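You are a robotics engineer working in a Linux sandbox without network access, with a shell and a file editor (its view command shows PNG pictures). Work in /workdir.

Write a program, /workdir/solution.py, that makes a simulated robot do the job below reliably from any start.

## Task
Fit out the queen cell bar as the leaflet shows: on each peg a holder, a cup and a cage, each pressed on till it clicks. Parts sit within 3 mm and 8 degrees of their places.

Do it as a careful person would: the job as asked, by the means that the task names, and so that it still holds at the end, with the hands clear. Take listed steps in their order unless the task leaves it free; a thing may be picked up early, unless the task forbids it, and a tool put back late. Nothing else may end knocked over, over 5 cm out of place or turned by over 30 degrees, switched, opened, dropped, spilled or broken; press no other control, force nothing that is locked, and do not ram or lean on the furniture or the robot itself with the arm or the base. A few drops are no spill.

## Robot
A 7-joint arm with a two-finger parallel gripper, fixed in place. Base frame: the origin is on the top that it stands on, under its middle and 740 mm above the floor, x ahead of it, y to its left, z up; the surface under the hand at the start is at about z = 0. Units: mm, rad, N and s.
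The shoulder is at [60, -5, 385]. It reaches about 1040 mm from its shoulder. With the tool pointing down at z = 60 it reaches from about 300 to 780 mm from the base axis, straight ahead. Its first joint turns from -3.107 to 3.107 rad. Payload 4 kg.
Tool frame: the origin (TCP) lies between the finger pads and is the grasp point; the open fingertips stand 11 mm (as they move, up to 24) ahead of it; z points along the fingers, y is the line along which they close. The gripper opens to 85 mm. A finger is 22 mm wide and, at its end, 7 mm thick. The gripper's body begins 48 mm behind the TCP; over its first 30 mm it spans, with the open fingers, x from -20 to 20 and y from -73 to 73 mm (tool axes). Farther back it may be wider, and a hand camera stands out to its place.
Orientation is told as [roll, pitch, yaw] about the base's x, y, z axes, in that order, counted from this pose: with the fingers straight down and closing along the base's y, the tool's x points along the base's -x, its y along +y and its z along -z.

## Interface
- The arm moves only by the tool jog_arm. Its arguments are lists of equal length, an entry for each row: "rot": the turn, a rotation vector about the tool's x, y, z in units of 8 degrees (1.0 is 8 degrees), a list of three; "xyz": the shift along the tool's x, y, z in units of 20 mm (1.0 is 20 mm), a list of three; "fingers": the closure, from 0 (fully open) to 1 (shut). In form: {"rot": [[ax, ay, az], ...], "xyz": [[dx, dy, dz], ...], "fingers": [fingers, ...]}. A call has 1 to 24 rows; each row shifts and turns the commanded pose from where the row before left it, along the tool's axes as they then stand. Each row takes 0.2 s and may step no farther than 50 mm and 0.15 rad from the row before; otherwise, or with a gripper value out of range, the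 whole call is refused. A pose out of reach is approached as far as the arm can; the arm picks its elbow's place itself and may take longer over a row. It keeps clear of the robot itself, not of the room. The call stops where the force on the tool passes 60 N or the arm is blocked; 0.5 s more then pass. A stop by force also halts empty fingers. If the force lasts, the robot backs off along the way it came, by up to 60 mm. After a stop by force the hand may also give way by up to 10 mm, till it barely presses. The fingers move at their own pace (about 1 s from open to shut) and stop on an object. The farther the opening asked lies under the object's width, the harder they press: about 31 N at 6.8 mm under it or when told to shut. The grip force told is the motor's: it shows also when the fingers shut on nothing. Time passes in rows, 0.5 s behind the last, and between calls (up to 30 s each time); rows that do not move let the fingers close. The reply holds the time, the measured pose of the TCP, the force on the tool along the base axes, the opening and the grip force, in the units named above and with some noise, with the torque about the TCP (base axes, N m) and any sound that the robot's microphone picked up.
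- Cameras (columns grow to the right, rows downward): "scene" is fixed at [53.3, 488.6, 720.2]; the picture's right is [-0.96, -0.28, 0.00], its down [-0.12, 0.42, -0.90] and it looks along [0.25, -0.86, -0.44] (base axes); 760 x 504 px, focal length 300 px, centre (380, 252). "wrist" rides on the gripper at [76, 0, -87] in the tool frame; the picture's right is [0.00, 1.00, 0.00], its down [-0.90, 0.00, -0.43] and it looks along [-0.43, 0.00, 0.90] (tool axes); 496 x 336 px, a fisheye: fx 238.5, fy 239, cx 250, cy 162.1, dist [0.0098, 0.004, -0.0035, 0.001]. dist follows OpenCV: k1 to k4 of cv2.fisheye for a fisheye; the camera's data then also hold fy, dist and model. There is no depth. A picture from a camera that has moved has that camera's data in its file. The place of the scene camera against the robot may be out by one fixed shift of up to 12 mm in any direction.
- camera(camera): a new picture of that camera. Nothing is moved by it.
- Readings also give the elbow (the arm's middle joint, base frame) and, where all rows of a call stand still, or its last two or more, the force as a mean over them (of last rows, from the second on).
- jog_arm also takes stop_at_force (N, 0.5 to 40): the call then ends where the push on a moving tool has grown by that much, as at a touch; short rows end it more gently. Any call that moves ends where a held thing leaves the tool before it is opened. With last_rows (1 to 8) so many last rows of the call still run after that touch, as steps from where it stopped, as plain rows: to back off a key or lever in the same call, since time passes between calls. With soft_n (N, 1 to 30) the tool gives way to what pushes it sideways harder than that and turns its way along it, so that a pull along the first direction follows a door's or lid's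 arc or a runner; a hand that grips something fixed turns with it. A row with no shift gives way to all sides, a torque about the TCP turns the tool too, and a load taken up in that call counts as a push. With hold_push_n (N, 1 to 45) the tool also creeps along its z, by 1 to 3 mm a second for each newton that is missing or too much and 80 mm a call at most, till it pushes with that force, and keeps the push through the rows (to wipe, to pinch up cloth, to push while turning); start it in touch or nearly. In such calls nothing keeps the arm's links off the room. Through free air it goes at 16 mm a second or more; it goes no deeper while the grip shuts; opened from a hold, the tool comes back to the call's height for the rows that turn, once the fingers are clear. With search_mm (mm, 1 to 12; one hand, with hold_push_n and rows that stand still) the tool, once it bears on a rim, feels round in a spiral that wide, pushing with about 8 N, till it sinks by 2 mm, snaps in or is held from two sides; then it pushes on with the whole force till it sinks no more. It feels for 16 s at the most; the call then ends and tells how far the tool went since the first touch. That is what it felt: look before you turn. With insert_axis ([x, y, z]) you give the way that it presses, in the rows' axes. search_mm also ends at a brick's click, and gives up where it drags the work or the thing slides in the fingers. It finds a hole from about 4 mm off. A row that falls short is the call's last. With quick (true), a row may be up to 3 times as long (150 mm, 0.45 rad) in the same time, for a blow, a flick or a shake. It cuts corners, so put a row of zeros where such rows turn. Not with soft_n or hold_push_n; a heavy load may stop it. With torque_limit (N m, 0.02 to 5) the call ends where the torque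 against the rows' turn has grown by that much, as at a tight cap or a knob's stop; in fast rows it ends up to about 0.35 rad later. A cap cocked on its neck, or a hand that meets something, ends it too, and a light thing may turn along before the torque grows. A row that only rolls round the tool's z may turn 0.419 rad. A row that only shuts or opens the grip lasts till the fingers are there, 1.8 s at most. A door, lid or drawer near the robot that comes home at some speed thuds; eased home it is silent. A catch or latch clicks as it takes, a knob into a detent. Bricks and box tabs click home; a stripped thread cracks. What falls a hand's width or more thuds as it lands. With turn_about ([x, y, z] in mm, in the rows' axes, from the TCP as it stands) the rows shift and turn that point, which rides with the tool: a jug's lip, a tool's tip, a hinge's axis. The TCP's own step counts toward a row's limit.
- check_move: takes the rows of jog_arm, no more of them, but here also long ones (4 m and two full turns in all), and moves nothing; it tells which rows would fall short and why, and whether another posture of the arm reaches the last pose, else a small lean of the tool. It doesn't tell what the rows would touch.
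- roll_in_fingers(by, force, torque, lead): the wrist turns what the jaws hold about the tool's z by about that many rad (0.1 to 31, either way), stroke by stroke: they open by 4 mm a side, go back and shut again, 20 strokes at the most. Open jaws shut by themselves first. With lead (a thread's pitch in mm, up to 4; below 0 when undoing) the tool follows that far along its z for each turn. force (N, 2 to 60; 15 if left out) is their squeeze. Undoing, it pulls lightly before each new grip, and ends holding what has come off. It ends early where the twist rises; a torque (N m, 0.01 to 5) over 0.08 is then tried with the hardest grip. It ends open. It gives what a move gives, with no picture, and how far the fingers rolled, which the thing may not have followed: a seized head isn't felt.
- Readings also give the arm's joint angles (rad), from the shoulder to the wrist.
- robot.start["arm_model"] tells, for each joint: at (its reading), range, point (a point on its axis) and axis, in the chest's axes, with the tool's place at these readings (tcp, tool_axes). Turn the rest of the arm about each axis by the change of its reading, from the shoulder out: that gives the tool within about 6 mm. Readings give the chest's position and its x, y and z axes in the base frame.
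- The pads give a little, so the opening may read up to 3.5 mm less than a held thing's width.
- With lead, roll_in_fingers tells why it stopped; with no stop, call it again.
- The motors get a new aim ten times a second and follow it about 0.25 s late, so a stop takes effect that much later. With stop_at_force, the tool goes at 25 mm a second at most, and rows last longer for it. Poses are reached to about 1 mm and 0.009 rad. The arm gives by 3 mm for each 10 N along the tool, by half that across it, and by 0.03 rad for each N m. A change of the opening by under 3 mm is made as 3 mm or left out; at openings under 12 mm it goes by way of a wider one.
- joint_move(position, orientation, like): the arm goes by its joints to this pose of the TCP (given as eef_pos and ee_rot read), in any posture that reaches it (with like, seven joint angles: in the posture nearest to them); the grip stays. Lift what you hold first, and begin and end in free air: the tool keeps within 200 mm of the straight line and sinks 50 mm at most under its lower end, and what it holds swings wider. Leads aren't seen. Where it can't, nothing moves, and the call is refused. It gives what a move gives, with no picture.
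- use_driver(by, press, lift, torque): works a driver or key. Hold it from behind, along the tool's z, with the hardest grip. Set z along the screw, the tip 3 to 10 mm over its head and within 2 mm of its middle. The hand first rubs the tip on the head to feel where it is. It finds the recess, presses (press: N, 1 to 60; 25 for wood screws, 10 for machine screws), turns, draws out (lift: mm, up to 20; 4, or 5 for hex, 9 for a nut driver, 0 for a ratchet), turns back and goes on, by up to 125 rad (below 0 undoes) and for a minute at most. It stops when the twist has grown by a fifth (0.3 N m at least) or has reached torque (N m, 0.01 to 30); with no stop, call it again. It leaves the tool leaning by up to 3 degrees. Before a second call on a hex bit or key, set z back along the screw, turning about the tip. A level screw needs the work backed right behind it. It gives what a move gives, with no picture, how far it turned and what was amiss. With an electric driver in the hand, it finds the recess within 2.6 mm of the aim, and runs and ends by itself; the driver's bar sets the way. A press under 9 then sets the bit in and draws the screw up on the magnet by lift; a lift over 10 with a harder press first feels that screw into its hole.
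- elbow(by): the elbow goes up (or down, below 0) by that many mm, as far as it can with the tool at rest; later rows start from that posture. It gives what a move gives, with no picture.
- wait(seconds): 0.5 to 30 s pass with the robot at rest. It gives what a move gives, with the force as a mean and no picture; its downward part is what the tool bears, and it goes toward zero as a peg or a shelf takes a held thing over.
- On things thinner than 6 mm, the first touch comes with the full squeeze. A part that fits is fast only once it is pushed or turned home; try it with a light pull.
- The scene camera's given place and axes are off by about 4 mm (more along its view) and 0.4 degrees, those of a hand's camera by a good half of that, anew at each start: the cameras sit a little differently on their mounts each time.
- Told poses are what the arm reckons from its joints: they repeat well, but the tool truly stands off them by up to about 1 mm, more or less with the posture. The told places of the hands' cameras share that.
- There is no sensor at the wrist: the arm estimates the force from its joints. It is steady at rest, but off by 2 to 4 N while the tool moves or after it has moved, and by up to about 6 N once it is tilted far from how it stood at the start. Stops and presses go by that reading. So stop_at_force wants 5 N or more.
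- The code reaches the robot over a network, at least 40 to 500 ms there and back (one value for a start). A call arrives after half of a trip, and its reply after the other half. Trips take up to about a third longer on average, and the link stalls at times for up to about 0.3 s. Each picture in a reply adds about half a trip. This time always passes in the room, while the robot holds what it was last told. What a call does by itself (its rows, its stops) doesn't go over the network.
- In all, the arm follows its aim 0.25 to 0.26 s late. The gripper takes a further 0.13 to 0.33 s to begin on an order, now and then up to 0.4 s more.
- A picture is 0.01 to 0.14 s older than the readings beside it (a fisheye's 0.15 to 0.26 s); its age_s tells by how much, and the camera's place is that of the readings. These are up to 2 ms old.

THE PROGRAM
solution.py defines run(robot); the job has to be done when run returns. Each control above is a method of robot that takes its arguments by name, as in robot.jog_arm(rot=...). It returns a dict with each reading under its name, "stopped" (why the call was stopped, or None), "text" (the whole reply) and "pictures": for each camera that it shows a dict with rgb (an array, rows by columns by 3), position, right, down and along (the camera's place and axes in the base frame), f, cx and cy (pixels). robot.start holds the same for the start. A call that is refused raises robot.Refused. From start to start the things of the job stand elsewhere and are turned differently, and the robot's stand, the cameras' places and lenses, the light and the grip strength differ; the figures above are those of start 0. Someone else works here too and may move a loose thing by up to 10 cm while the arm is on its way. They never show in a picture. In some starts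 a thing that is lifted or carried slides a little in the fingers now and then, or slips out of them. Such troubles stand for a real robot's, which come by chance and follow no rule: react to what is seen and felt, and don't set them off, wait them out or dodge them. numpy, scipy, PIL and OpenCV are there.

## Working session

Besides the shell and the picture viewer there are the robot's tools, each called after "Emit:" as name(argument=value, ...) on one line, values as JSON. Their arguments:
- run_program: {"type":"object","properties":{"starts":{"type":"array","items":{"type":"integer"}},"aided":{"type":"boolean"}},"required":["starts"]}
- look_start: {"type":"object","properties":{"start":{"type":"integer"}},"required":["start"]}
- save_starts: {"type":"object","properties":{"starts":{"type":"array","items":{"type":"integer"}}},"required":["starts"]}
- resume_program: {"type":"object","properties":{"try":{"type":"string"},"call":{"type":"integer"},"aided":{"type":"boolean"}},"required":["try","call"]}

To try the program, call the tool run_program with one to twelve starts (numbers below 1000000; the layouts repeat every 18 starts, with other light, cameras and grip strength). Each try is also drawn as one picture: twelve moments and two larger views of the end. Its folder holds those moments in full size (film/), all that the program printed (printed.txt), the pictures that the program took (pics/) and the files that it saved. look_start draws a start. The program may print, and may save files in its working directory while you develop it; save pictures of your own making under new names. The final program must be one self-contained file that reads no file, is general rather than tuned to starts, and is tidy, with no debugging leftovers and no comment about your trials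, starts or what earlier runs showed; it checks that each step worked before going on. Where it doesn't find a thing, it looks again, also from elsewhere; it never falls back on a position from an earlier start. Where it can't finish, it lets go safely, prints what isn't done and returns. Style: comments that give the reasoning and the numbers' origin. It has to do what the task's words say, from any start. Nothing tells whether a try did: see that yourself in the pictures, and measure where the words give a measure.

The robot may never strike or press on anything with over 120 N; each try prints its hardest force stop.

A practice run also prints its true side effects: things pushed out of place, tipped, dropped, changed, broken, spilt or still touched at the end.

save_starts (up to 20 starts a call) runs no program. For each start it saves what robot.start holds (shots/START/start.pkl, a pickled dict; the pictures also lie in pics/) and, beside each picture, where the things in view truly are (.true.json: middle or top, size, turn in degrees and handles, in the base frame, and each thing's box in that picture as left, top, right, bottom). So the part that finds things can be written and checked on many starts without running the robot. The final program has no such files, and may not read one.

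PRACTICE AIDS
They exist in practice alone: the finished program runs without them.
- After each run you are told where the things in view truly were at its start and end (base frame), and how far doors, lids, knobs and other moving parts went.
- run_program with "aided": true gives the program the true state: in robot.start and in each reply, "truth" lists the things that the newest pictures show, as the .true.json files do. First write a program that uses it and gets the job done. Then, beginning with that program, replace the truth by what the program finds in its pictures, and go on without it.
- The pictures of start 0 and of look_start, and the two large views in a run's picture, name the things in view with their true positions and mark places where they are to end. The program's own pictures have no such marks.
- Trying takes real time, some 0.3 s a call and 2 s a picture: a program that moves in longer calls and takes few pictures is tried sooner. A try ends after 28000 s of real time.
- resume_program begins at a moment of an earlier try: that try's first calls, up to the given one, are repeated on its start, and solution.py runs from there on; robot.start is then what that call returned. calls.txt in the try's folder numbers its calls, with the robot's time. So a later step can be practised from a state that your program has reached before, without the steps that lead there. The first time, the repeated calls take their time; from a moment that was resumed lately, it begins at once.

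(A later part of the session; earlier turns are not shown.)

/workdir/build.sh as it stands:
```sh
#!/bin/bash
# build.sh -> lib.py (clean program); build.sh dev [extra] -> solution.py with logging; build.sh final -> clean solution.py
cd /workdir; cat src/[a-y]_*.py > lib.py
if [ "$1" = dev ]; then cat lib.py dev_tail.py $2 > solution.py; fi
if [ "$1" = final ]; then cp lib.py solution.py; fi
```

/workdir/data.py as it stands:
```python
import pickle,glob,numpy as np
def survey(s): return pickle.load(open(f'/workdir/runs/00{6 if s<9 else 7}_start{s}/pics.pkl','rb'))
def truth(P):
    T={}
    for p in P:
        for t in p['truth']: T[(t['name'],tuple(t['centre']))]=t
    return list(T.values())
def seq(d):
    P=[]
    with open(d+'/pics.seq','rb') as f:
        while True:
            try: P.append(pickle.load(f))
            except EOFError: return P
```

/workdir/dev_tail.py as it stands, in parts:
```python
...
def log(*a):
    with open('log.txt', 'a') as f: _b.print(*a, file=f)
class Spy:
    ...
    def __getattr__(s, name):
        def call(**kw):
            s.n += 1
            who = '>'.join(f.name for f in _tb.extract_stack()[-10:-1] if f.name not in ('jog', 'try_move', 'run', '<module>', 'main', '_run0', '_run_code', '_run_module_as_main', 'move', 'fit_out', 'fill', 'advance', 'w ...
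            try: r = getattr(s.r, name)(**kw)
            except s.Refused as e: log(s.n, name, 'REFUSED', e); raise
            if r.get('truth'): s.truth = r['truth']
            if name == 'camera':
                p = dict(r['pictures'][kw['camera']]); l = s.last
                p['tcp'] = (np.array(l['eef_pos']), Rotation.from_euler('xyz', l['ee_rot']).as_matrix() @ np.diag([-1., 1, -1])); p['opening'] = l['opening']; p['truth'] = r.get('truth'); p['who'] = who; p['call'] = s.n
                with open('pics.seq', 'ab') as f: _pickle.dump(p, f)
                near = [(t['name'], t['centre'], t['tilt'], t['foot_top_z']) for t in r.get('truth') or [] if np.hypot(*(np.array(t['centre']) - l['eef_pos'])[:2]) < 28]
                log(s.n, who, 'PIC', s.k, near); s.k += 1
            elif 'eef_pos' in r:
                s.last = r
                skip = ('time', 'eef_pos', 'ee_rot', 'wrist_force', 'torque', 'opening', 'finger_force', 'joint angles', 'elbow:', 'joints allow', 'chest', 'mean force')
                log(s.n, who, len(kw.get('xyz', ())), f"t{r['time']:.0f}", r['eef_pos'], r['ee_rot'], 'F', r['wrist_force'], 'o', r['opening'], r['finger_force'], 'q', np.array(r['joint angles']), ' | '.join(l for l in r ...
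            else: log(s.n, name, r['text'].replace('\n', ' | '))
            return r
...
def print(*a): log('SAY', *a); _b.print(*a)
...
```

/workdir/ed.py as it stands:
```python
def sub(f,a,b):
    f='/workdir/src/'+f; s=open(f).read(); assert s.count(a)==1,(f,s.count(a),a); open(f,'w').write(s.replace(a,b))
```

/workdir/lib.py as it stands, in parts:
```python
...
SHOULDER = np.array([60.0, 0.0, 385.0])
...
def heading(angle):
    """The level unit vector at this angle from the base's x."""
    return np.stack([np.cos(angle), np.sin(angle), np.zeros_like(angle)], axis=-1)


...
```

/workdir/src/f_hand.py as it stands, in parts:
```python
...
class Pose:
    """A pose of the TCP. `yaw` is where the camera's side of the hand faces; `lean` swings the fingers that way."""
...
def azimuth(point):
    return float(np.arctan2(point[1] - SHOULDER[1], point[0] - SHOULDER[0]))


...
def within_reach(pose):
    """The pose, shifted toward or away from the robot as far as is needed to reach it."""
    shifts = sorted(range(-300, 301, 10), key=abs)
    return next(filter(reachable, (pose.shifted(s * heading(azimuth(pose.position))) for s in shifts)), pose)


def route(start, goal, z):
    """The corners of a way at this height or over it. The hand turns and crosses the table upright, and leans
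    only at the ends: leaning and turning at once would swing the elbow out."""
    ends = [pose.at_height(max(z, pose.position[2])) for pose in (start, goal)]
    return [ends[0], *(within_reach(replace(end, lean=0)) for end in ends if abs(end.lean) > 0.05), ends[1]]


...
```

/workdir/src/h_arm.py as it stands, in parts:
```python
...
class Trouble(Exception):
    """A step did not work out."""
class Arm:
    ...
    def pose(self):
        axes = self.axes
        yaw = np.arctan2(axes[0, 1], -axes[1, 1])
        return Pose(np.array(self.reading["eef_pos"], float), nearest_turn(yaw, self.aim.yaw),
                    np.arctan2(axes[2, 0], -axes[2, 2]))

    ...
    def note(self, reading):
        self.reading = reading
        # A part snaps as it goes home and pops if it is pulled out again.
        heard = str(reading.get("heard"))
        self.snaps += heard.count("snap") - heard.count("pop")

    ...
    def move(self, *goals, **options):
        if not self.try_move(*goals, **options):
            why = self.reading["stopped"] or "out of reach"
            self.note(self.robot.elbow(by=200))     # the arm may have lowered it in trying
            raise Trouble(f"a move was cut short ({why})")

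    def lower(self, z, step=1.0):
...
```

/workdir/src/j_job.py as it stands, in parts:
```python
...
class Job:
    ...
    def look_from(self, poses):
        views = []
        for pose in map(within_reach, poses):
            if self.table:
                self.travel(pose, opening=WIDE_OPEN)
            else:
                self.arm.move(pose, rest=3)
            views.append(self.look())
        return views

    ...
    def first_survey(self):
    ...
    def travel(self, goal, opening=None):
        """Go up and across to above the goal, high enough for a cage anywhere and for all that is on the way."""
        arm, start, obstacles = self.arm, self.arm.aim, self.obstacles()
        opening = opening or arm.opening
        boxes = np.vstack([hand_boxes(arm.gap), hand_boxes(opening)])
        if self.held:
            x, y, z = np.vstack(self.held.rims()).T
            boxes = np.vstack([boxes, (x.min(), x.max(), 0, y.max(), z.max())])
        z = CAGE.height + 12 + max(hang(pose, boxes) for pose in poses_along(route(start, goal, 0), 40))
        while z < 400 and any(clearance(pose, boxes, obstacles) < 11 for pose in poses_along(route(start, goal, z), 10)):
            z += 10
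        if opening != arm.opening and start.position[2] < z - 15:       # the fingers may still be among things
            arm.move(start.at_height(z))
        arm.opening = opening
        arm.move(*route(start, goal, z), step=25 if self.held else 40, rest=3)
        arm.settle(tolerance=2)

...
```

```bash
cd /workdir && grep -n -E "DROP|TAKE|EXAMINED|PUT|SAY" runs/029_start17/log.txt | cut -c1-130 | sed -n 2,50p; cat > t_leaf.py <<'E'
from data import seq
import sys
for d in sys.argv[1:]:
    last=None
    for p in seq('runs/'+d):
        for t in p.get('truth') or []:
            if 'leaflet' in t['name']:
                if last and (t['centre']!=last[0]): print(d,last,t['centre'],p['call'],p['who'])
                last=(t['centre'],p['call'])
E
python t_leaf.py 029_start11 029_start17
```

```text
54:TAKE G(holder[679.3  29.6  10. ][ 0.  0. 10.]S [2.7 0.  0. ] 0 0 )
65:DROP holder [496.8, 105.4, 115.4]
66:SAY a part has slipped from the fingers; looking again
106:EXAMINED holder[ 568.7 -103.9   10. ][ -0.  -0. -10.]S
107:TAKE G(holder[606.6 -25.9  10. ][ 0.  0. 10.]S [-2.7  0.   0. ] 0 0 )
133:TAKE G(holder[692.   92.4  10. ][ 0.  0. 10.]S [8.3 0.  0. ] 0 0 )
158:TAKE G(holder[ 568.7 -103.9   10. ][ -0.  -0. -10.]S [ 58.5 -30.   90. ] 2 0.0 )
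163:SAY the fingers met something on the way to the holder; looking again
188:EXAMINED holder[ 568.9 -104.    10. ][ -0.  -0. -10.]S
189:TAKE G(holder[ 568.9 -104.    10. ][ -0.  -0. -10.]S [ 98.4 -10.    0. ] 0 0 )
205:PUT holder[500.   -4.   10.1][ -0.  -0. -10.]
214:EXAMINED holder[503.  -5.  10.][ -0.  -0. -10.]S
215:TAKE G(holder[503.  -5.  10.][ -0.  -0. -10.]S [ -0.6 -30.   90. ] 2 0.0 )
230:PUT holder[620.   -4.   12.6][10.  -0.1  0.1]
240:EXAMINED holder[623.5  -5.5  11.3][ 9.8  0.  -2.1]S
241:TAKE G(holder[623.5  -5.5  11.3][ 9.8  0.  -2.1]S [0. 0. 0.] 0 0 )
255:PUT holder[500.   -4.   11.4][ 9.8 -0.1 -2.1]
264:EXAMINED holder[499.5  -4.5  11.3][ 9.8  0.  -2.1]S
265:TAKE G(holder[499.5  -4.5  11.3][ 9.8  0.  -2.1]S [  0. -30.  90.] 0 0.0 )
279:PUT holder[620.   -4.   12.4][ 0.  0. 10.]
289:EXAMINED holder[619.  -5.  10.][ 0.  0. 10.]S
290:TAKE G(holder[619.  -5.  10.][ 0.  0. 10.]S [-0.5  0.   0. ] 0 0 )
316:TAKE G(cup[389.7 -56.4   8.5][ 0.  0. 10.]S [-9.7  0.   0. ] 0 0 )
338:TAKE G(cup[461.7 234.9   8.5][ 0.  0. 10.]S [20.3  0.   0. ] 0 0 )
350:DROP cup [473.1, 114.7, 119.7]
351:SAY a part has slipped from the fingers; looking again
375:EXAMINED cup[445.3 260.6   6.1][-2.1  9.7  1.4]S
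376:TAKE G(cup[269.   92.2   8.5][ 0.  0. 10.]S [ 23.8 -10.    0. ] 0 0 )
391:PUT cup[500.   -4.    8.5][ 0.  0. 10.]S
392:TAKE G(cup[500.   -4.    8.5][ 0.  0. 10.]S [-0.5  0.   0. ] 0 0 )
415:TAKE G(cup[445.3 260.6   6.1][-2.1  9.7  1.4]S [102.3 -27.3  81.9] 0 0.0 )
432:PUT cup[620.   -4.    8.5][ 0.  0. 10.]
442:EXAMINED cup[620.   -4.    8.5][ 0.  0. 10.]S
443:TAKE G(cup[620.   -4.    8.5][ 0.  0. 10.]S [-0.4  0.   0. ] 0 0 )
466:TAKE G(cup[434.3 174.7   8.5][ 0.  0. 10.]S [-5.  0.  0.] 0 0 )
491:TAKE G(cage[376.2  60.3  36. ][ 0.  0. 10.]S [10.8  0.   0. ] 0 0 )
516:TAKE G(cage[524.3 192.8  36. ][ 0.  0. 10.]S [22.5  0.   0. ] 0 0 )
539:TAKE G(cage[341.2 202.6  36. ][ 0.  0. 10.]S [15.8  0.   0. ] 0 0 )
563:TAKE G(cage[389.4 186.6  36. ][ 0.  0. 10.]S [59.5  0.   0. ] 0 0 )
574:DROP cage [475.4, 154.3, 192.6]
575:SAY a part has slipped from the fingers; looking again
599:EXAMINED cage[417.1 175.3  36. ][ 0.  0. 10.]S
600:TAKE G(cage[417.1 175.3  36. ][ 0.  0. 10.]S [76.1  0.   0. ] 0 0 )
626:SAY 4 of 4 holders are on
627:SAY 4 of 4 cups are on
628:SAY 4 of 4 cages are on
029_start11 ([423.0, -272.0, 133.0], 261) [420.0, -273.0, 133.0] 270 look_from>look
029_start17 ([535.0, -213.0, 133.0], 138) [535.0, -214.0, 133.0] 143 look_from>look
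029_start17 ([535.0, -214.0, 133.0], 164) [535.0, -215.0, 133.0] 168 take>look
029_start17 ([535.0, -215.0, 133.0], 168) [536.0, -216.0, 133.0] 170 take>look
```

```bash
cd /workdir && sed -n 115,131p runs/029_start11/log.txt | cut -c1-210; echo ...; sed -n 162,176p runs/029_start11/log.txt | cut -c1-210; echo ...; sed -n 289,317p runs/029_start11/log.txt | cut -c1-260
```

```text
TAKE G(holder[583.8 -36.7  10. ][ 0.  0. 10.]S [-84.   0.   0.] 0 0 )
99 take>travel>jog_arm 24 t225 [583.7, -36.7, 107.7] [0.003, -0.005, 1.669] F [-1.6, 2.5, -1.3] o 37.1 0.0 q [-0.2  0.9 -0.1  1.6  0.2  0.7 -1.5] 
100 take>travel>jog_arm 3 t226 [583.7, -37.2, 108.0] [0.002, -0.005, 1.672] F [-1.6, 2.6, -1.4] o 37.1 0.0 q [-0.2  0.9 -0.1  1.6  0.2  0.7 -1.5] 
101 take>look PIC 33 [('cup holder', [584.0, -38.0, 10.0], 0, [0.0, 20.0])]
102 take>jog_arm 1 t228 [584.5, -37.8, 107.9] [0.003, -0.005, 1.672] F [-1.4, 3.3, -1.1] o 37.1 0.0 q [-0.2  0.9 -0.1  1.6  0.2  0.7 -1.5] 
103 take>jog_arm 16 t232 [583.8, -37.9, 30.8] [0.003, -0.005, 1.672] F [1.5, 2.1, 0.3] o 37.1 0.1 q [-0.1  1.  -0.1  1.6  0.2  0.6 -1.5] 
104 take>settle>jog_arm 2 t233 [583.9, -37.9, 30.8] [-0.003, 0.002, 1.672] F [1.7, 2.6, -0.7] o 37.1 0.1 q [-0.1  1.  -0.1  1.6  0.2  0.6 -1.5] 
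105 take>settle>jog_arm 2 t234 [584.2, -37.0, 29.5] [-0.004, 0.0, 1.681] F [0.8, 2.6, -0.7] o 37.1 0.0 q [-0.1  1.  -0.1  1.6  0.2  0.6 -1.5] 
106 take>look PIC 34 [('cup holder', [584.0, -38.0, 10.0], 0, [0.0, 20.0])]
107 take>set_fingers>jog_arm 3 t237 [584.3, -37.1, 29.7] [-0.004, 0.002, 1.681] F [0.8, 2.5, -0.6] o 18.7 30.0 q [-0.1  1.  -0.1  1.6  0.2  0.6 -1.5] 
108 take>look PIC 35 [('cup holder', [585.0, -38.0, 10.0], 0, [0.0, 20.0])]
HELD holder[584.1 -37.2  10. ][ 0.  0. 10.]S holder[ 0.   0.  19.7][  0.  -0. -10.]S
109 press_on>travel>jog_arm 18 t242 [476.6, 14.8, 113.7] [-0.002, -0.004, -3.138] F [-1.1, 1.2, 0.3] o 18.7 30.2 q [-0.3  0.8 -0.5  1.9  0.6  0.6 -0.6] 
110 press_on>jog_arm 4 t244 [476.2, 14.7, 85.6] [-0.002, -0.004, -3.138] F [1.7, 1.5, -1.0] o 18.7 29.7 q [-0.3  0.8 -0.4  2.   0.7  0.5 -0.6] 
111 press_on>look PIC 36 [('cup holder', [477.0, 15.0, 68.0], 0, [58.0, 78.0])]
SAY the holder has slid in the fingers; looking again
112 free_hand>put_down>travel>jog_arm 12 t248 [450.9, 187.6, 113.0] [0.002, -0.003, -2.695] F [0.7, 1.9, -0.7] o 18.7 29.9 q [ 0.1  0.8 -0.6  1.9  0.7  0.6 -0.6] 
...
TAKE G(holder[451. 188.  10.][ 0.  0. 10.]S [25.7  0.   0. ] 0 0 )
139 take>travel>jog_arm 18 t322 [450.2, 187.6, 107.3] [0.0, -0.005, -2.689] F [0.2, 2.3, -0.6] o 37.4 0.0 q [ 0.   0.9 -0.6  1.9  0.8  0.7 -0.7] 
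140 take>look PIC 48 [('cup holder', [452.0, 188.0, 10.0], 0, [0.0, 20.0])]
141 take>jog_arm 1 t323 [450.1, 187.6, 107.2] [0.0, -0.005, -2.689] F [0.3, 2.3, -0.6] o 37.4 0.1 q [ 0.   0.9 -0.6  1.9  0.8  0.7 -0.7] 
142 take>jog_arm 16 t327 [450.4, 187.5, 30.2] [0.0, -0.005, -2.689] F [-0.4, 2.8, -0.2] o 37.4 0.1 q [ 0.1  1.  -0.5  1.9  1.   0.5 -0.8] 
143 take>settle>jog_arm 2 t329 [450.9, 188.1, 30.4] [0.0, -0.005, -2.689] F [0.5, 1.6, -0.4] o 37.4 0.1 q [ 0.1  1.  -0.5  1.9  1.   0.5 -0.8] 
144 take>look PIC 49 [('cup holder', [452.0, 188.0, 10.0], 0, [0.0, 20.0])]
145 take>set_fingers>jog_arm 3 t331 [450.9, 188.0, 30.4] [-0.003, 0.003, -2.69] F [0.7, 2.0, -0.8] o 18.3 29.5 q [ 0.1  1.  -0.5  1.9  1.   0.5 -0.8] 
146 take>look PIC 50 [('cup holder', [451.0, 189.0, 10.0], 0, [0.0, 20.0])]
HELD holder[451.5 188.5  10. ][ 0.  0. 10.]S holder[ 0.7 -0.  20.4][  0.  -0. -10.]S
147 press_on>travel>jog_arm 14 t335 [475.6, 14.9, 114.8] [0.002, 0.0, -3.136] F [3.1, 1.3, -3.4] o 18.3 29.9 q [-0.4  0.8 -0.6  1.9  0.7  0.6 -0.7] 
148 press_on>jog_arm 4 t337 [476.0, 15.2, 86.6] [0.002, 0.0, -3.136] F [0.3, 2.3, -1.0] o 18.3 29.5 q [-0.3  0.9 -0.5  2.   0.8  0.5 -0.8] 
149 press_on>look PIC 51 [('cup holder', [477.0, 15.0, 68.0], 0, [58.0, 78.0])]
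SAY the holder has slid in the fingers; looking again
150 free_hand>put_down>travel>jog_arm 10 t341 [499.7, -100.0, 114.3] [-0.002, 0.0, 2.925] F [-0.9, 3.2, -1.7] o 18.3 29.6 q [-0.6  0.8 -0.6  1.8  0.7  0.7 -0.6] 
...
TAKE G(holder[594.  142.   11.3][ 2.5  9.5 -2.1]S [ 75.4 -30.   90. ] 0 0.0 )
245 take>travel>jog_arm 14 t572 [598.1, 158.3, 108.8] [0.0, -0.531, -1.826] F [1.6, 1.1, -2.0] o 37.4 0.0 q [ 0.3  1.3 -0.7  0.9  1.   1.6  0.4] 
246 take>look PIC 86 [('cup holder', [595.0, 142.0, 11.0], 102, [-8.0, 30.0])]
247 take>jog_arm 1 t574 [598.3, 159.2, 108.9] [0.0, -0.531, -1.826] F [0.7, 0.7, -1.6] o 37.4 0.1 q [ 0.3  1.3 -0.7  0.9  1.   1.6  0.4] 
248 take>jog_arm 17 t578 [598.0, 158.2, 25.9] [0.0, -0.531, -1.826] F [0.3, 0.8, -2.6] o 37.4 0.1 q [ 0.3  1.4 -0.6  0.9  1.   1.5  0.4] 
249 take>settle>jog_arm 2 t579 [598.7, 159.3, 27.3] [0.004, -0.522, -1.827] F [1.4, 0.5, -2.6] o 37.4 0.0 q [ 0.3  1.4 -0.6  0.9  1.   1.5  0.4] 
250 take>look PIC 87 [('cup holder', [595.0, 142.0, 11.0], 102, [-8.0, 30.0])]
251 take>set_fingers>jog_arm 3 t582 [598.7, 159.4, 27.4] [0.004, -0.522, -1.827] F [1.3, 0.4, -2.6] o 19.5 29.8 q [ 0.3  1.4 -0.6  0.9  1.   1.5  0.4] 
252 take>look PIC 88 [('cup holder', [595.0, 142.0, 11.0], 102, [-8.0, 30.0])]
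HELD holder[594.5 142.8  11.3][ 2.5  9.5 -2.1]S holder[-6.9  0.  22.5][ 9.5 -0.  -3.1]
253 put_down>travel>jog_arm 24 t591 [557.4, 229.9, 126.8] [-0.003, 1.046, -2.712] F [2.9, 0.6, -2.3] o 19.5 29.6 q [-0.1  1.3 -0.7  2.3  3.   1.4 -2.4] 
254 put_down>travel>jog_arm 2 t592 [557.5, 229.5, 126.5] [0.002, 1.044, -2.709] F [2.7, 0.4, -2.3] o 19.5 29.4 q [-0.1  1.3 -0.7  2.3  3.   1.4 -2.4] 
255 put_down>look PIC 89 [('cup holder', [572.0, 236.0, 108.0], 12, [95.0, 122.0])]
256 put_down>jog_arm 18 t595 [558.4, 228.9, 101.0] [0.004, 1.04, -2.703] F [2.2, 2.1, -1.7] o 19.5 29.9 q [-0.4  1.7 -1.1  2.3  3.1  1.5 -1.8] out of reach, approached as far as the arm can: row 6 (row 6: joint 5 at its end (1 is at the shoulder); short by 4.0
257 put_down>jog_arm 24 t600 [560.1, 228.4, 81.8] [0.004, 1.019, -2.712] F [1.0, 1.8, 0.1] o 19.5 29.5 q [-0.3  1.7 -1.   2.3  3.1  1.4 -1.9] 
258 put_down>jog_arm 24 t602 [560.7, 227.5, 79.4] [0.01, 1.012, -2.715] F [0.6, 1.9, -0.8] o 19.5 30.5 q [-0.3  1.6 -1.   2.3  3.1  1.4 -2. ] out of reach, approached as far as the arm can: row 5 (row 5: joint 5 at its end (1 is at the shoulder); short by 3.0 
SAY something is in the way where the holder was to be put down; looking again
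259 free_hand>put_down>travel>jog_arm 24 t610 [724.7, -73.5, 127.2] [0.007, 0.004, 3.034] F [0.1, 1.2, -0.4] o 19.5 29.9 q [-0.4  1.4 -1.1  0.8  1.1  1.4 -0.4] 
260 free_hand>put_down>travel>jog_arm 11 t613 [725.2, -73.6, 127.3] [0.002, 1.045, 3.032] F [2.1, -0.8, -1.7] o 19.5 30.1 q [-0.8  1.5 -1.1  2.   2.9  1.1 -1.9] 
261 free_hand>put_down>look PIC 90 [('cup holder', [742.0, -75.0, 109.0], 12, [96.0, 122.0])]
262 free_hand>put_down>jog_arm 18 t617 [732.1, -82.5, 149.7] [0.066, 1.072, 3.089] F [1.8, 0.6, -2.8] o 19.5 29.9 q [-0.9  1.7 -1.4  1.9  2.9  1.2 -1.5] the upper arm leant on something, up to 87 N | hardest press of base, trunk or arm so far: 84 N | stops so 
263 free_hand>put_down>jog_arm 24 t622 [734.0, -83.7, 130.5] [0.082, 1.079, 3.105] F [2.3, 2.1, -3.1] o 19.5 29.3 q [-0.9  1.7 -1.3  1.9  2.9  1.2 -1.5] the upper arm leant on something, up to 22 N | hardest press of base, trunk or arm so far: 84 N | stops so 
264 free_hand>put_down>jog_arm 24 t628 [738.1, -86.6, 117.1] [0.119, 1.093, 3.141] F [1.5, 1.4, -2.5] o 19.5 29.9 q [-0.9  1.8 -1.3  1.9  3.   1.2 -1.5] the upper arm leant on something, up to 66 N | hardest press of base, trunk or arm so far: 84 N | stops so 
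265 free_hand>put_down>jog_arm 24 t630 [741.7, -93.2, 123.4] [0.159, 1.106, -3.109] F [0.5, 1.2, -3.7] o 19.5 29.8 q [-0.9  1.7 -1.2  1.9  3.   1.2 -1.6] the upper arm leant on something, up to 71 N | hardest press of base, trunk or arm so far: 84 N | stops so
SAY something is in the way where the holder was to be put down
266 free_hand>put_down>travel>jog_arm 24 t636 [709.1, 142.8, 109.9] [0.068, -0.021, -2.92] F [2.0, 2.5, 0.0] o 0.0 24.3 q [-0.1  1.5 -1.4  0.8  1.4  1.5 -0.5] hardest press of base, trunk or arm so far: 84 N | stops so far: 2 | stopped in row 20: the held thin
SAY a part has slipped from the fingers
267 look_from>travel>jog_arm 14 t641 [426.4, 28.3, 303.8] [0.066, 0.011, -3.14] F [1.6, 1.2, -0.6] o 85.0 0.1 q [-0.7  1.  -1.7  1.9  1.   1.6 -1.2] hardest press of base, trunk or arm so far: 84 N | stops so far: 2
268 look_from>travel>settle>jog_arm 2 t643 [428.2, 20.6, 302.1] [0.028, 0.01, -3.14] F [1.5, 1.9, -1.8] o 85.0 0.1 q [-0.8  1.  -1.8  1.9  1.   1.6 -1.2] hardest press of base, trunk or arm so far: 84 N | stops so far: 2
```

```bash
cd /workdir && sed -n 158,165p runs/029_start17/log.txt | cut -c1-260; echo ...; sed -n 189,200p runs/029_start17/log.txt | cut -c1-220; grep MAP runs/029_start17/log.txt | cut -c1-130; cat t_held.py
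```

```text
TAKE G(holder[ 568.7 -103.9   10. ][ -0.  -0. -10.]S [ 58.5 -30.   90. ] 2 0.0 )
137 take>travel>jog_arm 16 t319 [576.5, -91.5, 110.5] [0.001, -0.526, -2.122] F [0.7, -0.4, 2.3] o 36.9 0.0 q [ 0.1  1.1 -0.   1.3  0.5  1.2  0.7] 
138 take>look PIC 45 [('cup holder', [568.0, -101.0, 10.0], 180, [0.0, 20.0])]
139 take>jog_arm 1 t321 [575.2, -92.6, 111.6] [0.003, -0.526, -2.122] F [1.7, 0.2, 1.6] o 36.9 0.0 q [ 0.1  1.1 -0.   1.3  0.5  1.2  0.7] 
140 take>jog_arm 17 t325 [575.9, -91.3, 35.3] [0.001, -0.526, -2.12] F [-0.2, 0.7, 2.4] o 36.9 0.1 q [ 0.1  1.2 -0.   1.2  0.5  1.1  0.6] stopped in row 17: the force on the tool changed by as much as was asked; the commanded pose now lies on the row's line, a
SAY the fingers met something on the way to the holder; looking again
141 look_from>travel>jog_arm 2 t327 [575.0, -93.2, 109.5] [0.002, -0.524, -2.122] F [1.1, 1.2, 0.7] o 36.9 0.1 q [ 0.1  1.1 -0.   1.3  0.5  1.2  0.7] 
142 look_from>travel>jog_arm 16 t332 [479.9, 115.7, 299.7] [0.002, 0.004, 3.138] F [1.8, -0.1, 1.3] o 84.7 0.1 q [ 0.2  0.4 -0.1  1.7  0.   1.  -0.3] 
...
TAKE G(holder[ 568.9 -104.    10. ][ -0.  -0. -10.]S [ 98.4 -10.    0. ] 0 0 )
163 take>travel>jog_arm 8 t394 [568.4, -99.6, 108.1] [0.003, -0.178, -1.424] F [-0.8, 1.2, 1.7] o 37.2 0.1 q [-0.3  0.9 -0.4  1.7  0.7  0.7  1.2] 
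164 take>look PIC 56 [('cup holder', [568.0, -101.0, 10.0], 180, [0.0, 20.0])]
165 take>jog_arm 1 t396 [568.4, -99.6, 108.1] [0.003, -0.178, -1.424] F [-0.8, 1.2, 1.7] o 37.2 0.0 q [-0.3  0.9 -0.4  1.7  0.7  0.7  1.2] 
166 take>jog_arm 17 t400 [569.4, -99.8, 28.5] [0.003, -0.178, -1.424] F [-0.3, 3.3, 6.3] o 37.2 0.6 q [-0.3  1.  -0.3  1.6  0.8  0.6  1.1] 
167 take>settle>jog_arm 2 t401 [568.9, -100.2, 27.2] [0.0, -0.171, -1.422] F [1.1, 2.9, 5.7] o 37.2 0.2 q [-0.3  1.  -0.3  1.6  0.8  0.6  1.2] 
168 take>look PIC 57 [('cup holder', [568.0, -101.0, 10.0], 180, [0.0, 20.0])]
169 take>set_fingers>jog_arm 3 t404 [568.4, -101.3, 26.0] [0.0, -0.169, -1.423] F [0.8, 0.3, 2.6] o 24.7 42.8 q [-0.3  1.  -0.3  1.6  0.8  0.6  1.2] 
170 take>look PIC 58 [('cup holder', [568.0, -101.0, 10.0], 180, [0.0, 20.0])]
HELD holder[ 569.2 -104.5   10. ][ -0.  -0. -10.]S holder[-0.5  0.  16.3][1.7 0.  9.9]
171 put_down>travel>jog_arm 24 t411 [502.9, -5.4, 112.8] [0.003, -0.178, 3.135] F [1.0, 1.7, 0.1] o 24.7 42.8 q [-0.   0.8 -0.   1.7  0.   0.8 -0. ] 
172 put_down>look PIC 59 [('cup holder', [502.0, -5.0, 97.0], 179, [87.0, 108.0])]
MAP Frame(x=np.float64(525.623242596337), y=np.float64(-120.08344937350583), yaw=np.float64(0.10471975511965978)) [cup[434.3 174.7
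MAP Frame(x=np.float64(525.623242596337), y=np.float64(-120.08344937350583), yaw=np.float64(0.10471975511965978)) [cup[434.3 174.7
MAP Frame(x=np.float64(525.623242596337), y=np.float64(-120.08344937350583), yaw=np.float64(0.10471975511965978)) [holder[692.   9
MAP Frame(x=np.float64(525.623242596337), y=np.float64(-120.08344937350583), yaw=np.float64(0.10471975511965978)) [cage[376.2  60.
MAP Frame(x=np.float64(522.0632688679345), y=np.float64(-124.47965080804953), yaw=np.float64(0.10471975511965978)) [cage[376.2  60
MAP Frame(x=np.float64(526.0413564494077), y=np.float64(-124.06153695497892), yaw=np.float64(0.10471975511965978)) [cage[417.1 175
from draw import *
import glob,sys
for d in sorted(glob.glob('runs/'+sys.argv[1]+'*')):
    last=None; out=[]
    for p in seq(d):
        if not 5<p['opening']<25 or p.get('model')!='fisheye': continue
        pos,ax=p['tcp']; T=[(t,(np.array(t['centre'])-pos)@ax) for t in p['truth'] or []]; T=[x for x in T if np.linalg.norm(x[1]-(0,0,25))<14]
        if not T: continue
        if p['who'].startswith('take'): last=T[0]
        elif last:
            dd=T[0][1]-last[1]
            if np.abs(dd).max()>1.4 or ('press' in p['who'] and T[0][0]['tilt']>2): out.append((p['call'],T[0][0]['name'],dd,T[0][0]['tilt']))
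    print(d,out)
```

```bash
cd /workdir; python t_held.py 029; cat > t_q3.py <<'E'
import re,glob,sys,numpy as np
for d in sorted(sum((glob.glob(f'runs/{a}_*') for a in sys.argv[1:]),[])):
    out=[];last=0;mx=0
    try: L=open(d+'/log.txt').readlines()
    except: continue
    for l in L:
        m=re.search(r' q \[([^\]]*)\]',l)
        if m:
            q=np.array(m[1].split(),float); n=int(l.split()[0])
            if n<5: last=q[2]; continue
            mx=max(mx,abs(q[2]))
            if abs(q[2]-last)>.25: out.append(f"{n}:{l.split()[1].split('>')[0]}:{last:.1f}>{q[2]:.1f}")
            last=q[2]
    print(d[5:],mx,*out[:10])
E
python t_q3.py 026 027 028 029; grep -E "^(9[0-9]|10[0-9]|11[0-9]|12[0-9]) .*jog" runs/029_start11/log.txt | awk '{$3="";print}' | sed 's/F \[.*q /q /' | cut -c1-150
```

```text
runs/029_start11 [(111, 'cup holder', array([-0.06,  0.26, -2.11]), 0), (113, 'cup holder', array([ 0.29,  0.6 , -1.71]), 0), (149, 'cup holder', array([ 0.53,  0.96, -1.8 ]), 0), (151, 'cup holder', array([-0.17,  0.77, -2.1 ]), 0), (577, 'cell cup', array([ 0.1 , -0.46,  1.4 ]), 95)]
runs/029_start15 []
runs/029_start17 [(232, 'cup holder', array([-1.44,  0.44, -0.02]), 11)]
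runs/029_start3 []
runs/029_start6 []
runs/029_start8 [(130, 'cup holder', array([-5.95,  0.01, -4.  ]), 105)]
026_start18 0.9 9:first_survey:0.0>0.3 15:first_survey:0.3>-0.1 21:first_survey:-0.1>-0.6 27:take:-0.8>-0.2 97:take:-0.2>0.5 107:put_down:0.5>0.2 115:take:0.4>-0.4 165:press_on:-0.0>-0.3 184:press_on:-0.0>-0.3 195:take:-0.3>0.1
026_start19 0.9 15:first_survey:0.2>-0.2 21:first_survey:-0.1>-0.6 27:take:-0.9>-0.2 289:withdraw:-0.0>0.4
026_start25 0.9 9:first_survey:-0.1>0.2 15:first_survey:0.2>-0.2 21:first_survey:-0.1>-0.6 27:take:-0.9>-0.2 164:take:-0.1>-0.5 175:press_on:-0.4>-0.1 331:withdraw:0.0>0.5
026_start26 0.9 15:first_survey:0.2>-0.2 21:first_survey:-0.1>-0.6 27:take:-0.9>-0.2 38:look_from:-0.3>-0.0 42:look_from:0.0>-0.5 48:examine:-0.9>0.1 51:examine:0.3>-0.2 53:examine:-0.2>-0.6 55:take:-0.6>-0.2 98:take:-0.1>0.2
026_start27 0.8 9:first_survey:0.0>0.3 15:first_survey:0.3>-0.0 21:first_survey:-0.1>-0.5 27:take:-0.8>-0.2 73:put_down:-0.1>-0.6 79:take:-0.7>-0.0 107:put_down:0.0>-0.4 113:take:-0.6>0.0 287:take:0.1>-0.4 294:press_on:-0.3>0.0
026_start28 1.2 9:first_survey:0.0>0.3 15:first_survey:0.2>-0.2 21:first_survey:-0.1>-0.6 27:take:-0.9>-0.2 42:look_from:0.0>-0.5 48:examine:-0.8>0.2 51:examine:0.2>-0.3 53:examine:-0.3>-0.7 55:take:-0.7>-0.3 111:take:0.1>-0.2
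027_start12 0.8 15:first_survey:0.2>-0.2 21:first_survey:-0.1>-0.6 27:take:-0.8>-0.1 71:take:-0.1>-0.4 297:withdraw:-0.1>0.3
027_start14 0.8 9:first_survey:-0.0>0.3 15:first_survey:0.3>-0.0 21:first_survey:-0.1>-0.5 27:take:-0.8>-0.2 299:withdraw:-0.2>0.3
027_start28 0.9 9:first_survey:0.0>0.3 15:first_survey:0.2>-0.1 21:first_survey:-0.1>-0.6 27:take:-0.9>-0.2 108:take:0.1>-0.2 185:take:-0.1>0.2 283:withdraw:-0.1>0.4
027_start4 0.8 15:first_survey:0.2>-0.2 21:first_survey:-0.1>-0.6 27:take:-0.8>-0.2 183:take:-0.1>0.3 190:press_on:0.3>-0.1 309:withdraw:-0.1>0.4
028_start11 1.3 15:first_survey:-0.0>-0.4 21:first_survey:-0.3>-0.7 25:first_survey:-0.9>-1.2 27:take:-1.2>-0.2 87:look_from:-0.2>-0.7 91:look_from:-0.9>-1.3 93:examine:-1.3>-0.0 96:examine:0.1>-0.4 98:examine:-0.4>-0.8 100:take:-0.8>-0.1
028_start13 1.2 15:first_survey:0.1>-0.2 21:first_survey:-0.2>-0.6 27:take:-1.0>-0.3 42:look_from:-0.5>-0.2 46:look_from:-0.1>-0.6 48:look_from:-0.6>-0.9 50:look_from:-0.9>-1.2 52:examine:-1.2>0.0 55:examine:0.1>-0.4 57:examine:-0.4>-0.8
028_start17 1.0 9:first_survey:-0.0>0.3 15:first_survey:0.3>-0.0 21:first_survey:-0.1>-0.5 27:take:-0.8>-0.2 42:look_from:0.1>-0.4 48:examine:-0.8>0.2 51:examine:0.3>-0.0 53:examine:-0.0>-0.4 55:take:-0.4>0.0 88:look_from:-0.0>0.3
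028_start2 1.4 15:first_survey:-0.0>-0.4 21:first_survey:-0.3>-0.7 25:first_survey:-0.9>-1.2 27:take:-1.2>-0.4 65:look_from:-0.3>-0.8 69:look_from:-1.0>-1.4 71:examine:-1.4>-0.1 74:examine:-0.0>-0.5 76:examine:-0.5>-0.9 78:take:-0.9>-0.5
028_start5 0.8 9:first_survey:0.0>0.3 15:first_survey:0.3>-0.0 21:first_survey:-0.1>-0.5 27:take:-0.8>-0.2 104:look_from:-0.2>0.1 108:look_from:0.1>-0.4 114:examine:-0.8>0.2 117:examine:0.3>-0.1 119:examine:-0.1>-0.6 121:take:-0.6>-0.1
028_start7 0.9 15:first_survey:0.2>-0.1 21:first_survey:-0.1>-0.6 27:take:-0.9>-0.2 45:look_from:0.0>-0.5 51:examine:-0.8>0.2 54:examine:0.2>-0.3 56:examine:-0.3>-0.7 58:take:-0.7>-0.2 143:put_down:-0.1>-0.8 150:examine:-0.8>-0.1
029_start11 1.9 15:first_survey:-0.0>-0.4 21:first_survey:-0.2>-0.7 25:first_survey:-0.9>-1.2 27:take:-1.2>-0.3 86:look_from:-0.3>-0.8 90:look_from:-1.0>-1.4 92:examine:-1.4>-0.1 95:examine:0.0>-0.4 97:examine:-0.4>-0.8 99:take:-0.8>-0.1
029_start15 1.3 15:first_survey:0.0>-0.4 21:first_survey:-0.2>-0.7 25:first_survey:-0.8>-1.1 27:take:-1.1>-0.4 107:look_from:-0.2>-0.8 111:look_from:-1.0>-1.3 113:examine:-1.3>-0.1 116:examine:0.0>-0.3 118:examine:-0.3>-0.6 128:put_down:-0.4>0.4
029_start17 0.8 9:first_survey:-0.0>0.3 15:first_survey:0.3>-0.0 21:first_survey:-0.1>-0.5 27:take:-0.8>-0.1 62:look_from:-0.1>0.3 66:look_from:0.3>-0.1 68:look_from:-0.1>-0.5 76:survey:-0.6>-0.3 80:survey:-0.4>0.3 90:examine:0.5>0.0
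029_start3 0.8 9:first_survey:-0.0>0.3 15:first_survey:0.2>-0.1 21:first_survey:-0.1>-0.5 27:take:-0.8>-0.2 89:take:-0.1>-0.5 97:press_on:-0.4>-0.1 103:look_from:-0.2>0.1 107:look_from:0.1>-0.3 113:examine:-0.7>0.3 116:examine:0.3>-0.1
029_start6 1.4 15:first_survey:0.0>-0.3 21:first_survey:-0.2>-0.7 25:first_survey:-0.9>-1.2 27:take:-1.2>-0.3 41:look_from:-0.3>-0.8 45:look_from:-1.0>-1.4 47:examine:-1.4>-0.2 52:examine:-0.3>-0.6 54:take:-0.6>-0.3 94:look_from:-0.1>-0.6
029_start8 0.8 15:first_survey:0.2>-0.2 21:first_survey:-0.1>-0.6 27:take:-0.8>-0.2 70:take:-0.1>0.3 77:press_on:0.2>-0.1 90:take:-0.1>-0.4 108:look_from:0.1>-0.4 114:examine:-0.7>0.2 117:examine:0.3>-0.2 119:examine:-0.2>-0.6
90 look_from>travel>jog_arm  t191 [319.4, -34.9, 260.2] [0.0, 0.002, -1.571] q [-1.2 0.5 -1.4 2.3 0.6 0.9 1. ]
92 examine>look_from>travel>jog_arm  t206 [398.5, -99.9, 124.1] [0.004, -0.004, 1.597] q [-0.4 0.6 -0.1 2.2 0.1 0.4 -1.4]
93 examine>look_from>travel>jog_arm  t208 [412.2, -111.8, 100.8] [0.005, -0.003, 1.061] q [-0.3 0.7 0. 2.1 -0.1 0.3 -1.7]
95 examine>look_from>travel>jog_arm  t213 [486.3, -77.3, 101.1] [0.003, 0.0, 2.958] q [-0.5 0.8 -0.4 1.9 0.6 0.6 -0.6]
97 examine>look_from>travel>jog_arm  t218 [429.0, -19.2, 100.5] [0.0, 0.0, -1.42] q [-0.6 0.9 -0.8 2.1 1.1 0.7 0.7]
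99 take>travel>jog_arm  t225 [583.7, -36.7, 107.7] [0.003, -0.005, 1.669] q [-0.2 0.9 -0.1 1.6 0.2 0.7 -1.5]
100 take>travel>jog_arm  t226 [583.7, -37.2, 108.0] [0.002, -0.005, 1.672] q [-0.2 0.9 -0.1 1.6 0.2 0.7 -1.5]
102 take>jog_arm  t228 [584.5, -37.8, 107.9] [0.003, -0.005, 1.672] q [-0.2 0.9 -0.1 1.6 0.2 0.7 -1.5]
103 take>jog_arm  t232 [583.8, -37.9, 30.8] [0.003, -0.005, 1.672] q [-0.1 1. -0.1 1.6 0.2 0.6 -1.5]
104 take>settle>jog_arm  t233 [583.9, -37.9, 30.8] [-0.003, 0.002, 1.672] q [-0.1 1. -0.1 1.6 0.2 0.6 -1.5]
105 take>settle>jog_arm  t234 [584.2, -37.0, 29.5] [-0.004, 0.0, 1.681] q [-0.1 1. -0.1 1.6 0.2 0.6 -1.5]
107 take>set_fingers>jog_arm  t237 [584.3, -37.1, 29.7] [-0.004, 0.002, 1.681] q [-0.1 1. -0.1 1.6 0.2 0.6 -1.5]
109 press_on>travel>jog_arm  t242 [476.6, 14.8, 113.7] [-0.002, -0.004, -3.138] q [-0.3 0.8 -0.5 1.9 0.6 0.6 -0.6]
110 press_on>jog_arm  t244 [476.2, 14.7, 85.6] [-0.002, -0.004, -3.138] q [-0.3 0.8 -0.4 2. 0.7 0.5 -0.6]
112 free_hand>put_down>travel>jog_arm  t248 [450.9, 187.6, 113.0] [0.002, -0.003, -2.695] q [ 0.1 0.8 -0.6 1.9 0.7 0.6 -0.6]
114 free_hand>put_down>jog_arm  t253 [451.1, 187.6, 36.4] [0.002, -0.003, -2.695] q [ 0.2 1. -0.4 1.9 0.8 0.5 -0.7]
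115 free_hand>put_down>jog_arm  t256 [451.3, 187.5, 28.3] [0.004, -0.003, -2.695] q [ 0.2 1. -0.4 1.9 0.8 0.5 -0.7] stopped in row 13: the force on th
116 free_hand>put_down>set_fingers>jog_arm  t258 [451.3, 187.6, 28.3] [0.002, -0.003, -2.695] q [ 0.2 1. -0.4 1.9 0.8 0.4 -0.7]
117 look_from>travel>jog_arm  t260 [451.1, 187.9, 107.7] [0.003, 0.0, -2.695] q [ 0.1 0.8 -0.5 1.9 0.7 0.6 -0.6]
118 look_from>travel>jog_arm  t263 [429.1, 15.0, 300.3] [0.0, 0.002, -3.131] q [-0.5 0.4 -0.7 1.9 0.3 1. -0.3]
120 look_from>travel>jog_arm  t267 [279.5, 13.6, 240.5] [0.002, -0.002, -3.136] q [-0.7 0.1 -0.8 2.4 0.2 0.6 -0.3]
122 look_from>travel>jog_arm  t271 [319.1, 64.7, 261.1] [0.0, 0.0, 1.576] q [-0.3 0.2 -0.6 2.3 0.1 0.7 -2. ]
124 look_from>travel>jog_arm  t275 [578.4, 66.0, 260.1] [0.0, 0.0, 1.576] q [-0.1 0.7 -0.4 1.4 0.3 1.1 -1.9]
126 look_from>travel>jog_arm  t280 [669.1, 16.5, 260.1] [0.0, 0.396, -3.134] q [-0.5 0.8 -0.9 1.6 1. 0.8 -0.8]
128 look_from>travel>jog_arm  t285 [579.7, -34.5, 260.4] [0.0, -0.002, -1.566] q [-0.6 0.9 -1.2 1.4 0.9 1.3 1. ]
```

```bash
cd /workdir && cat > t_q5.py <<'E'
import re,glob,sys,numpy as np
for d in sorted(sum((glob.glob(f'runs/{a}_*') for a in sys.argv[1:]),[])):
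    try: L=open(d+'/log.txt').readlines()
    except: continue
    R=[]
    for l in L:
        m=re.search(r' q \[([^\]]*)\]',l)
        if m:
            b=re.findall(r'\[([^\]]*)\]',l); q=np.array(m[1].split(),float); pos=eval(b[0]); rot=eval(b[1])
            lat=420*np.sin(q[1])*np.sin(q[0]-np.arctan2(pos[1],pos[0]-60))
            R.append((int(l.split()[0]),l.split()[1],pos,rot,q,lat))
    for i,r in enumerate(R):
        if r[3][1]>.8 and 'set_fingers' in r[1]:
            j=i
            while R[j][3][1]>.5: j-=1
            k=i
            while k<len(R)-1 and R[k][3][1]>.5: k+=1
            print(d[5:],r[0],np.round(r[2][:2]),'before',R[j][4][[2,4]],'%.0f'%R[j][5],'at',r[4],'%.0f'%r[5],'after %.0f'%R[k][5])
    print('   max lateral',max((round(abs(r[5])),r[0],r[1]) for r in R[4:]))
E
python t_q5.py 028 029; grep -h "elbow" runs/02[0-9]*/log.txt | cut -c1-330 | head
```

```text
   max lateral (188, 142, 'put_down>travel>jog_arm')
028_start13 155 [534. 300.] before [-0.4  0.2] -128 at [ 0.8  1.4  0.3  2.2 -0.  -1.4 -0.3] 97 after 40
028_start13 315 [531. 274.] before [-0.1  0.1] -18 at [ 0.6  1.4  0.1  2.2  0.  -1.5 -0.1] 30 after 52
028_start13 506 [604.  -4.] before [-0.1  0.1] -25 at [ 0.1  1.3  0.1  2.3  0.  -1.5 -0.1] 43 after 64
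   max lateral (200, 133, 'put_down>set_fingers>jog_arm')
   max lateral (131, 350, 'look_from>travel>jog_arm')
028_start2 155 [581. 183.] before [-0.6  0.4] -182 at [ 0.7  1.4  0.4  2.2 -0.  -1.5 -0.5] 146 after 15
028_start2 314 [599.  88.] before [-0.5  0.3] -157 at [ 0.5  1.4  0.3  2.2 -0.  -1.5 -0.4] 137 after 7
   max lateral (253, 369, 'survey>look_from>travel>jog_arm')
028_start5 134 [626. -51.] before [-0.1 -0.2] -53 at [-0.1  1.4  0.   2.1  0.  -1.4 -0. ] -4 after 88
028_start5 174 [629. -50.] before [ 0. -0.] 4 at [-0.1  1.3 -0.   2.1  0.  -1.4  0. ] -5 after 95
028_start5 449 [605.  -3.] before [ 0.1 -0.3] -30 at [-0.   1.3 -0.   2.3  0.  -1.5  0. ] 3 after 95
   max lateral (139, 422, 'put_down>travel>jog_arm')
028_start7 170 [676. 159.] before [-0.2 -0. ] -65 at [ 0.3  1.3  0.1  2.   0.  -1.2 -0.2] 19 after 45
028_start7 334 [ 647. -118.] before [ 0.1 -0.3] -24 at [-0.3  1.3 -0.1  2.1  0.  -1.3  0.1] -41 after 97
   max lateral (179, 148, 'put_down>set_fingers>jog_arm')
029_start11 326 [558. 230.] before [-0.6  0.8] -66 at [ 0.3  1.3 -0.3  2.2  3.1  1.4 -2.9] -54 after -128
029_start11 406 [557. 231.] before [-0.9  0.8] -194 at [ 0.3  1.3 -0.2  2.2  3.1  1.4 -3. ] -55 after -16
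029_start11 580 [556. 228.] before [-0.1  0.9] -9 at [ 0.7  1.4  0.3  2.2 -0.  -1.5 -0.4] 110 after 18
029_start11 622 [552. 227.] before [-0.2  0.5] -40 at [ 0.6  1.4  0.2  2.2 -0.  -1.4 -0.2] 69 after 50
   max lateral (308, 401, 'put_down>jog_arm')
029_start15 154 [394. 440.] before [-0.3  0.2] -95 at [ 1.1  1.4  0.2  2.2 -0.  -1.5 -0.2] 73 after 54
029_start15 301 [391. 435.] before [-0.2  0.2] -35 at [ 1.   1.4  0.1  2.2 -0.  -1.5 -0.1] 33 after 54
   max lateral (201, 356, 'survey>look_from>travel>jog_arm')
029_start17 196 [603.  -4.] before [-0.  0.] 5 at [ 0.   1.4  0.   2.2  0.  -1.5 -0. ] 3 after 95
029_start17 235 [605.  -4.] before [ 0. -0.] 5 at [-0.   1.4 -0.   2.2  0.  -1.5  0. ] 3 after 95
029_start17 361 [601.  -4.] before [0. 0.] 2 at [ 0.   1.3  0.   2.2  0.  -1.3 -0. ] 3 after 95
   max lateral (159, 74, 'survey>look_from>travel>jog_arm')
029_start3 278 [160. 551.] before [-0.   0.1] 39 at [ 1.4  1.4  0.1  2.2  0.  -1.4 -0.1] 4 after 67
029_start3 415 [464. 393.] before [-0.1  0.1] -19 at [ 0.8  1.3  0.1  2.2 -0.  -1.4 -0.1] 12 after 74
   max lateral (128, 265, 'examine>look_from>travel>jog_arm')
029_start6 176 [627. -51.] before [-0.2  0.2] -60 at [ 0.1  1.4  0.2  2.2 -0.  -1.4 -0.2] 78 after 60
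029_start6 247 [534. 276.] before [-0.3  0.3] -42 at [ 0.7  1.4  0.2  2.2 -0.  -1.5 -0.2] 71 after 52
029_start6 397 [598. -50.] before [-0.1 -0.1] -72 at [-0.   1.4  0.1  2.2  0.  -1.5 -0.1] 38 after 58
029_start6 560 [605. -52.] before [-0.1  0.1] -26 at [-0.   1.3  0.1  2.3 -0.  -1.5 -0.1] 38 after 59
   max lateral (167, 377, 'examine>look_from>travel>jog_arm')
029_start8 154 [700. 137.] before [0.  0.2] 28 at [ 0.2  1.3  0.   1.9  0.  -1.1 -0. ] -4 after 60
029_start8 320 [718. -98.] before [-0.1  0.1] -32 at [-0.1  1.3  0.   1.9  0.  -1.1 -0. ] 19 after 46
029_start8 485 [582. 160.] before [-0.  0.] -4 at [ 0.3  1.3  0.1  2.3 -0.  -1.5 -0.1] 1 after 62
   max lateral (131, 119, 'examine>look_from>travel>jog_arm')
```

```bash
cd /workdir && cat > tmp/e.py <<'E'
import sys; sys.path.insert(0,'.')
from ed import sub
sub('f_hand.py','''    return [ends[0], *(within_reach(replace(end, lean=0)) for end in ends if abs(end.lean) > 0.05), ends[1]]''',
'''    return [ends[0], *(within_reach(replace(end, lean=0)) for end in ends), ends[1]]''')
sub('h_arm.py','''            self.note(self.robot.elbow(by=200))     # the arm may have lowered it in trying
            raise Trouble(f"a move was cut short ({why})")
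''','''            self.raise_elbow()
            raise Trouble(f"a move was cut short ({why})")

    def raise_elbow(self):
        """Turns of the hand let the elbow wander sideways. From there a steep lean would swing it out to the wall."""
        aside = (self.reading["elbow"] - SHOULDER) @ heading(azimuth(self.pose.position) + np.pi / 2)
        if abs(aside) > 60:
            self.note(self.robot.elbow(by=200))

    def follow(self, corners, step=40.0):
        """Go along a route, with the elbow up before the hand leans, and come to rest."""
        self.move(*corners[:-1], step=step)
        self.raise_elbow()
        self.move(corners[-1], step=step, rest=2)
''')
sub('j_job.py','''        arm.move(*route(start, goal, z), step=25 if self.held else 40, rest=3)''','''        arm.follow(route(start, goal, z), step=25 if self.held else 40)''')
sub('j_job.py','''                self.arm.move(pose, rest=3)''','''                self.arm.follow(route(self.arm.aim, pose, 0))''')
E
python tmp/e.py && sed -i "s/'q', np.array(r\['joint angles'\]),/'q', np.array(r['joint angles']), 'E%.0f' % ((r['elbow'] - SHOULDER) @ heading(azimuth(r['eef_pos']) + np.pi \/ 2)),/" dev_tail.py && cat > x30.py <<'E'

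def experiment(robot):
    job = Job(robot); job.first_survey(); arm = job.arm
    for spot, yaw, lean in (((584, -37), -1.46, 0), ((477, 15), 0, 0), ((594, 142), 1.32, -.52), ((557, 230), None, 1.047), ((400, 100), 2.6, 0), ((725, -73), None, 1.047), ((400, -100), -2.6, 0), ((620, 0), None, 1.047), ((449, 186), .93, -.52), ((557, 230), None, 1.047)):
        p = np.array([*spot, 140.]); log('GO', spot, yaw, lean)
        job.travel(Pose(p, azimuth(p) if yaw is None else yaw, lean)); log('AIM', arm.aim.position)
E
./build.sh dev x30.py
```

```text
(no output)
```

Emit:
run_program(starts=[11], aided=true)

```text
start 11: the program ran to its end; ended at 173 s after 68 calls; force stops 0; side effects: none; picture: runs/030_start11/film.png
truly, at the start (base frame, mm): cup holder middle [584.0, -38.0, 10.0], turned 100.0 degrees; cell cup middle [571.0, -96.0, 9.0], turned -145.0 degrees; roller cage middle [410.0, -44.0, 36.0], turned -92.0 degrees; cup holder middle [516.0, -121.0, 10.0], turned 103.0 degrees; cell cup middle [334.0, 75.0, 9.0], turned 157.0 degrees; roller cage middle [503.0, 88.0, 36.0], turned 50.0 degrees; cup holder middle [452.0, -125.0, 10.0], turned 160.0 degrees; cell cup middle [268.0, -2.0, 9.0], turned -145.0 degrees; roller cage middle [377.0, 79.0, 36.0], turned -4.0 degrees; cup holder middle [444.0, 107.0, 10.0], turned -91.0 degrees; cell cup middle [665.0, -101.0, 9.0], turned -9.0 degrees; roller cage middle [358.0, -39.0, 36.0], turned -34.0 degrees; cell bar leaflet middle [423.0, -272.0, 133.0], turned -180.0 degrees; grafting tool middle [49.0, -260.0, 4.0], turned -156.0 degrees
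truly, at the end (base frame, mm): cup holder middle [584.0, -38.0, 10.0], turned 100.0 degrees; cell cup middle [571.0, -96.0, 9.0], turned -145.0 degrees; cup holder middle [516.0, -121.0, 10.0], turned 103.0 degrees; cell cup middle [334.0, 75.0, 9.0], turned 157.0 degrees; roller cage middle [503.0, 88.0, 36.0], turned 50.0 degrees; cup holder middle [452.0, -125.0, 10.0], turned 160.0 degrees; roller cage middle [377.0, 79.0, 36.0], turned -4.0 degrees; cup holder middle [444.0, 107.0, 10.0], turned -91.0 degrees; cell cup middle [665.0, -101.0, 9.0], turned -9.0 degrees; roller cage middle [358.0, -39.0, 36.0], turned -34.0 degrees
```

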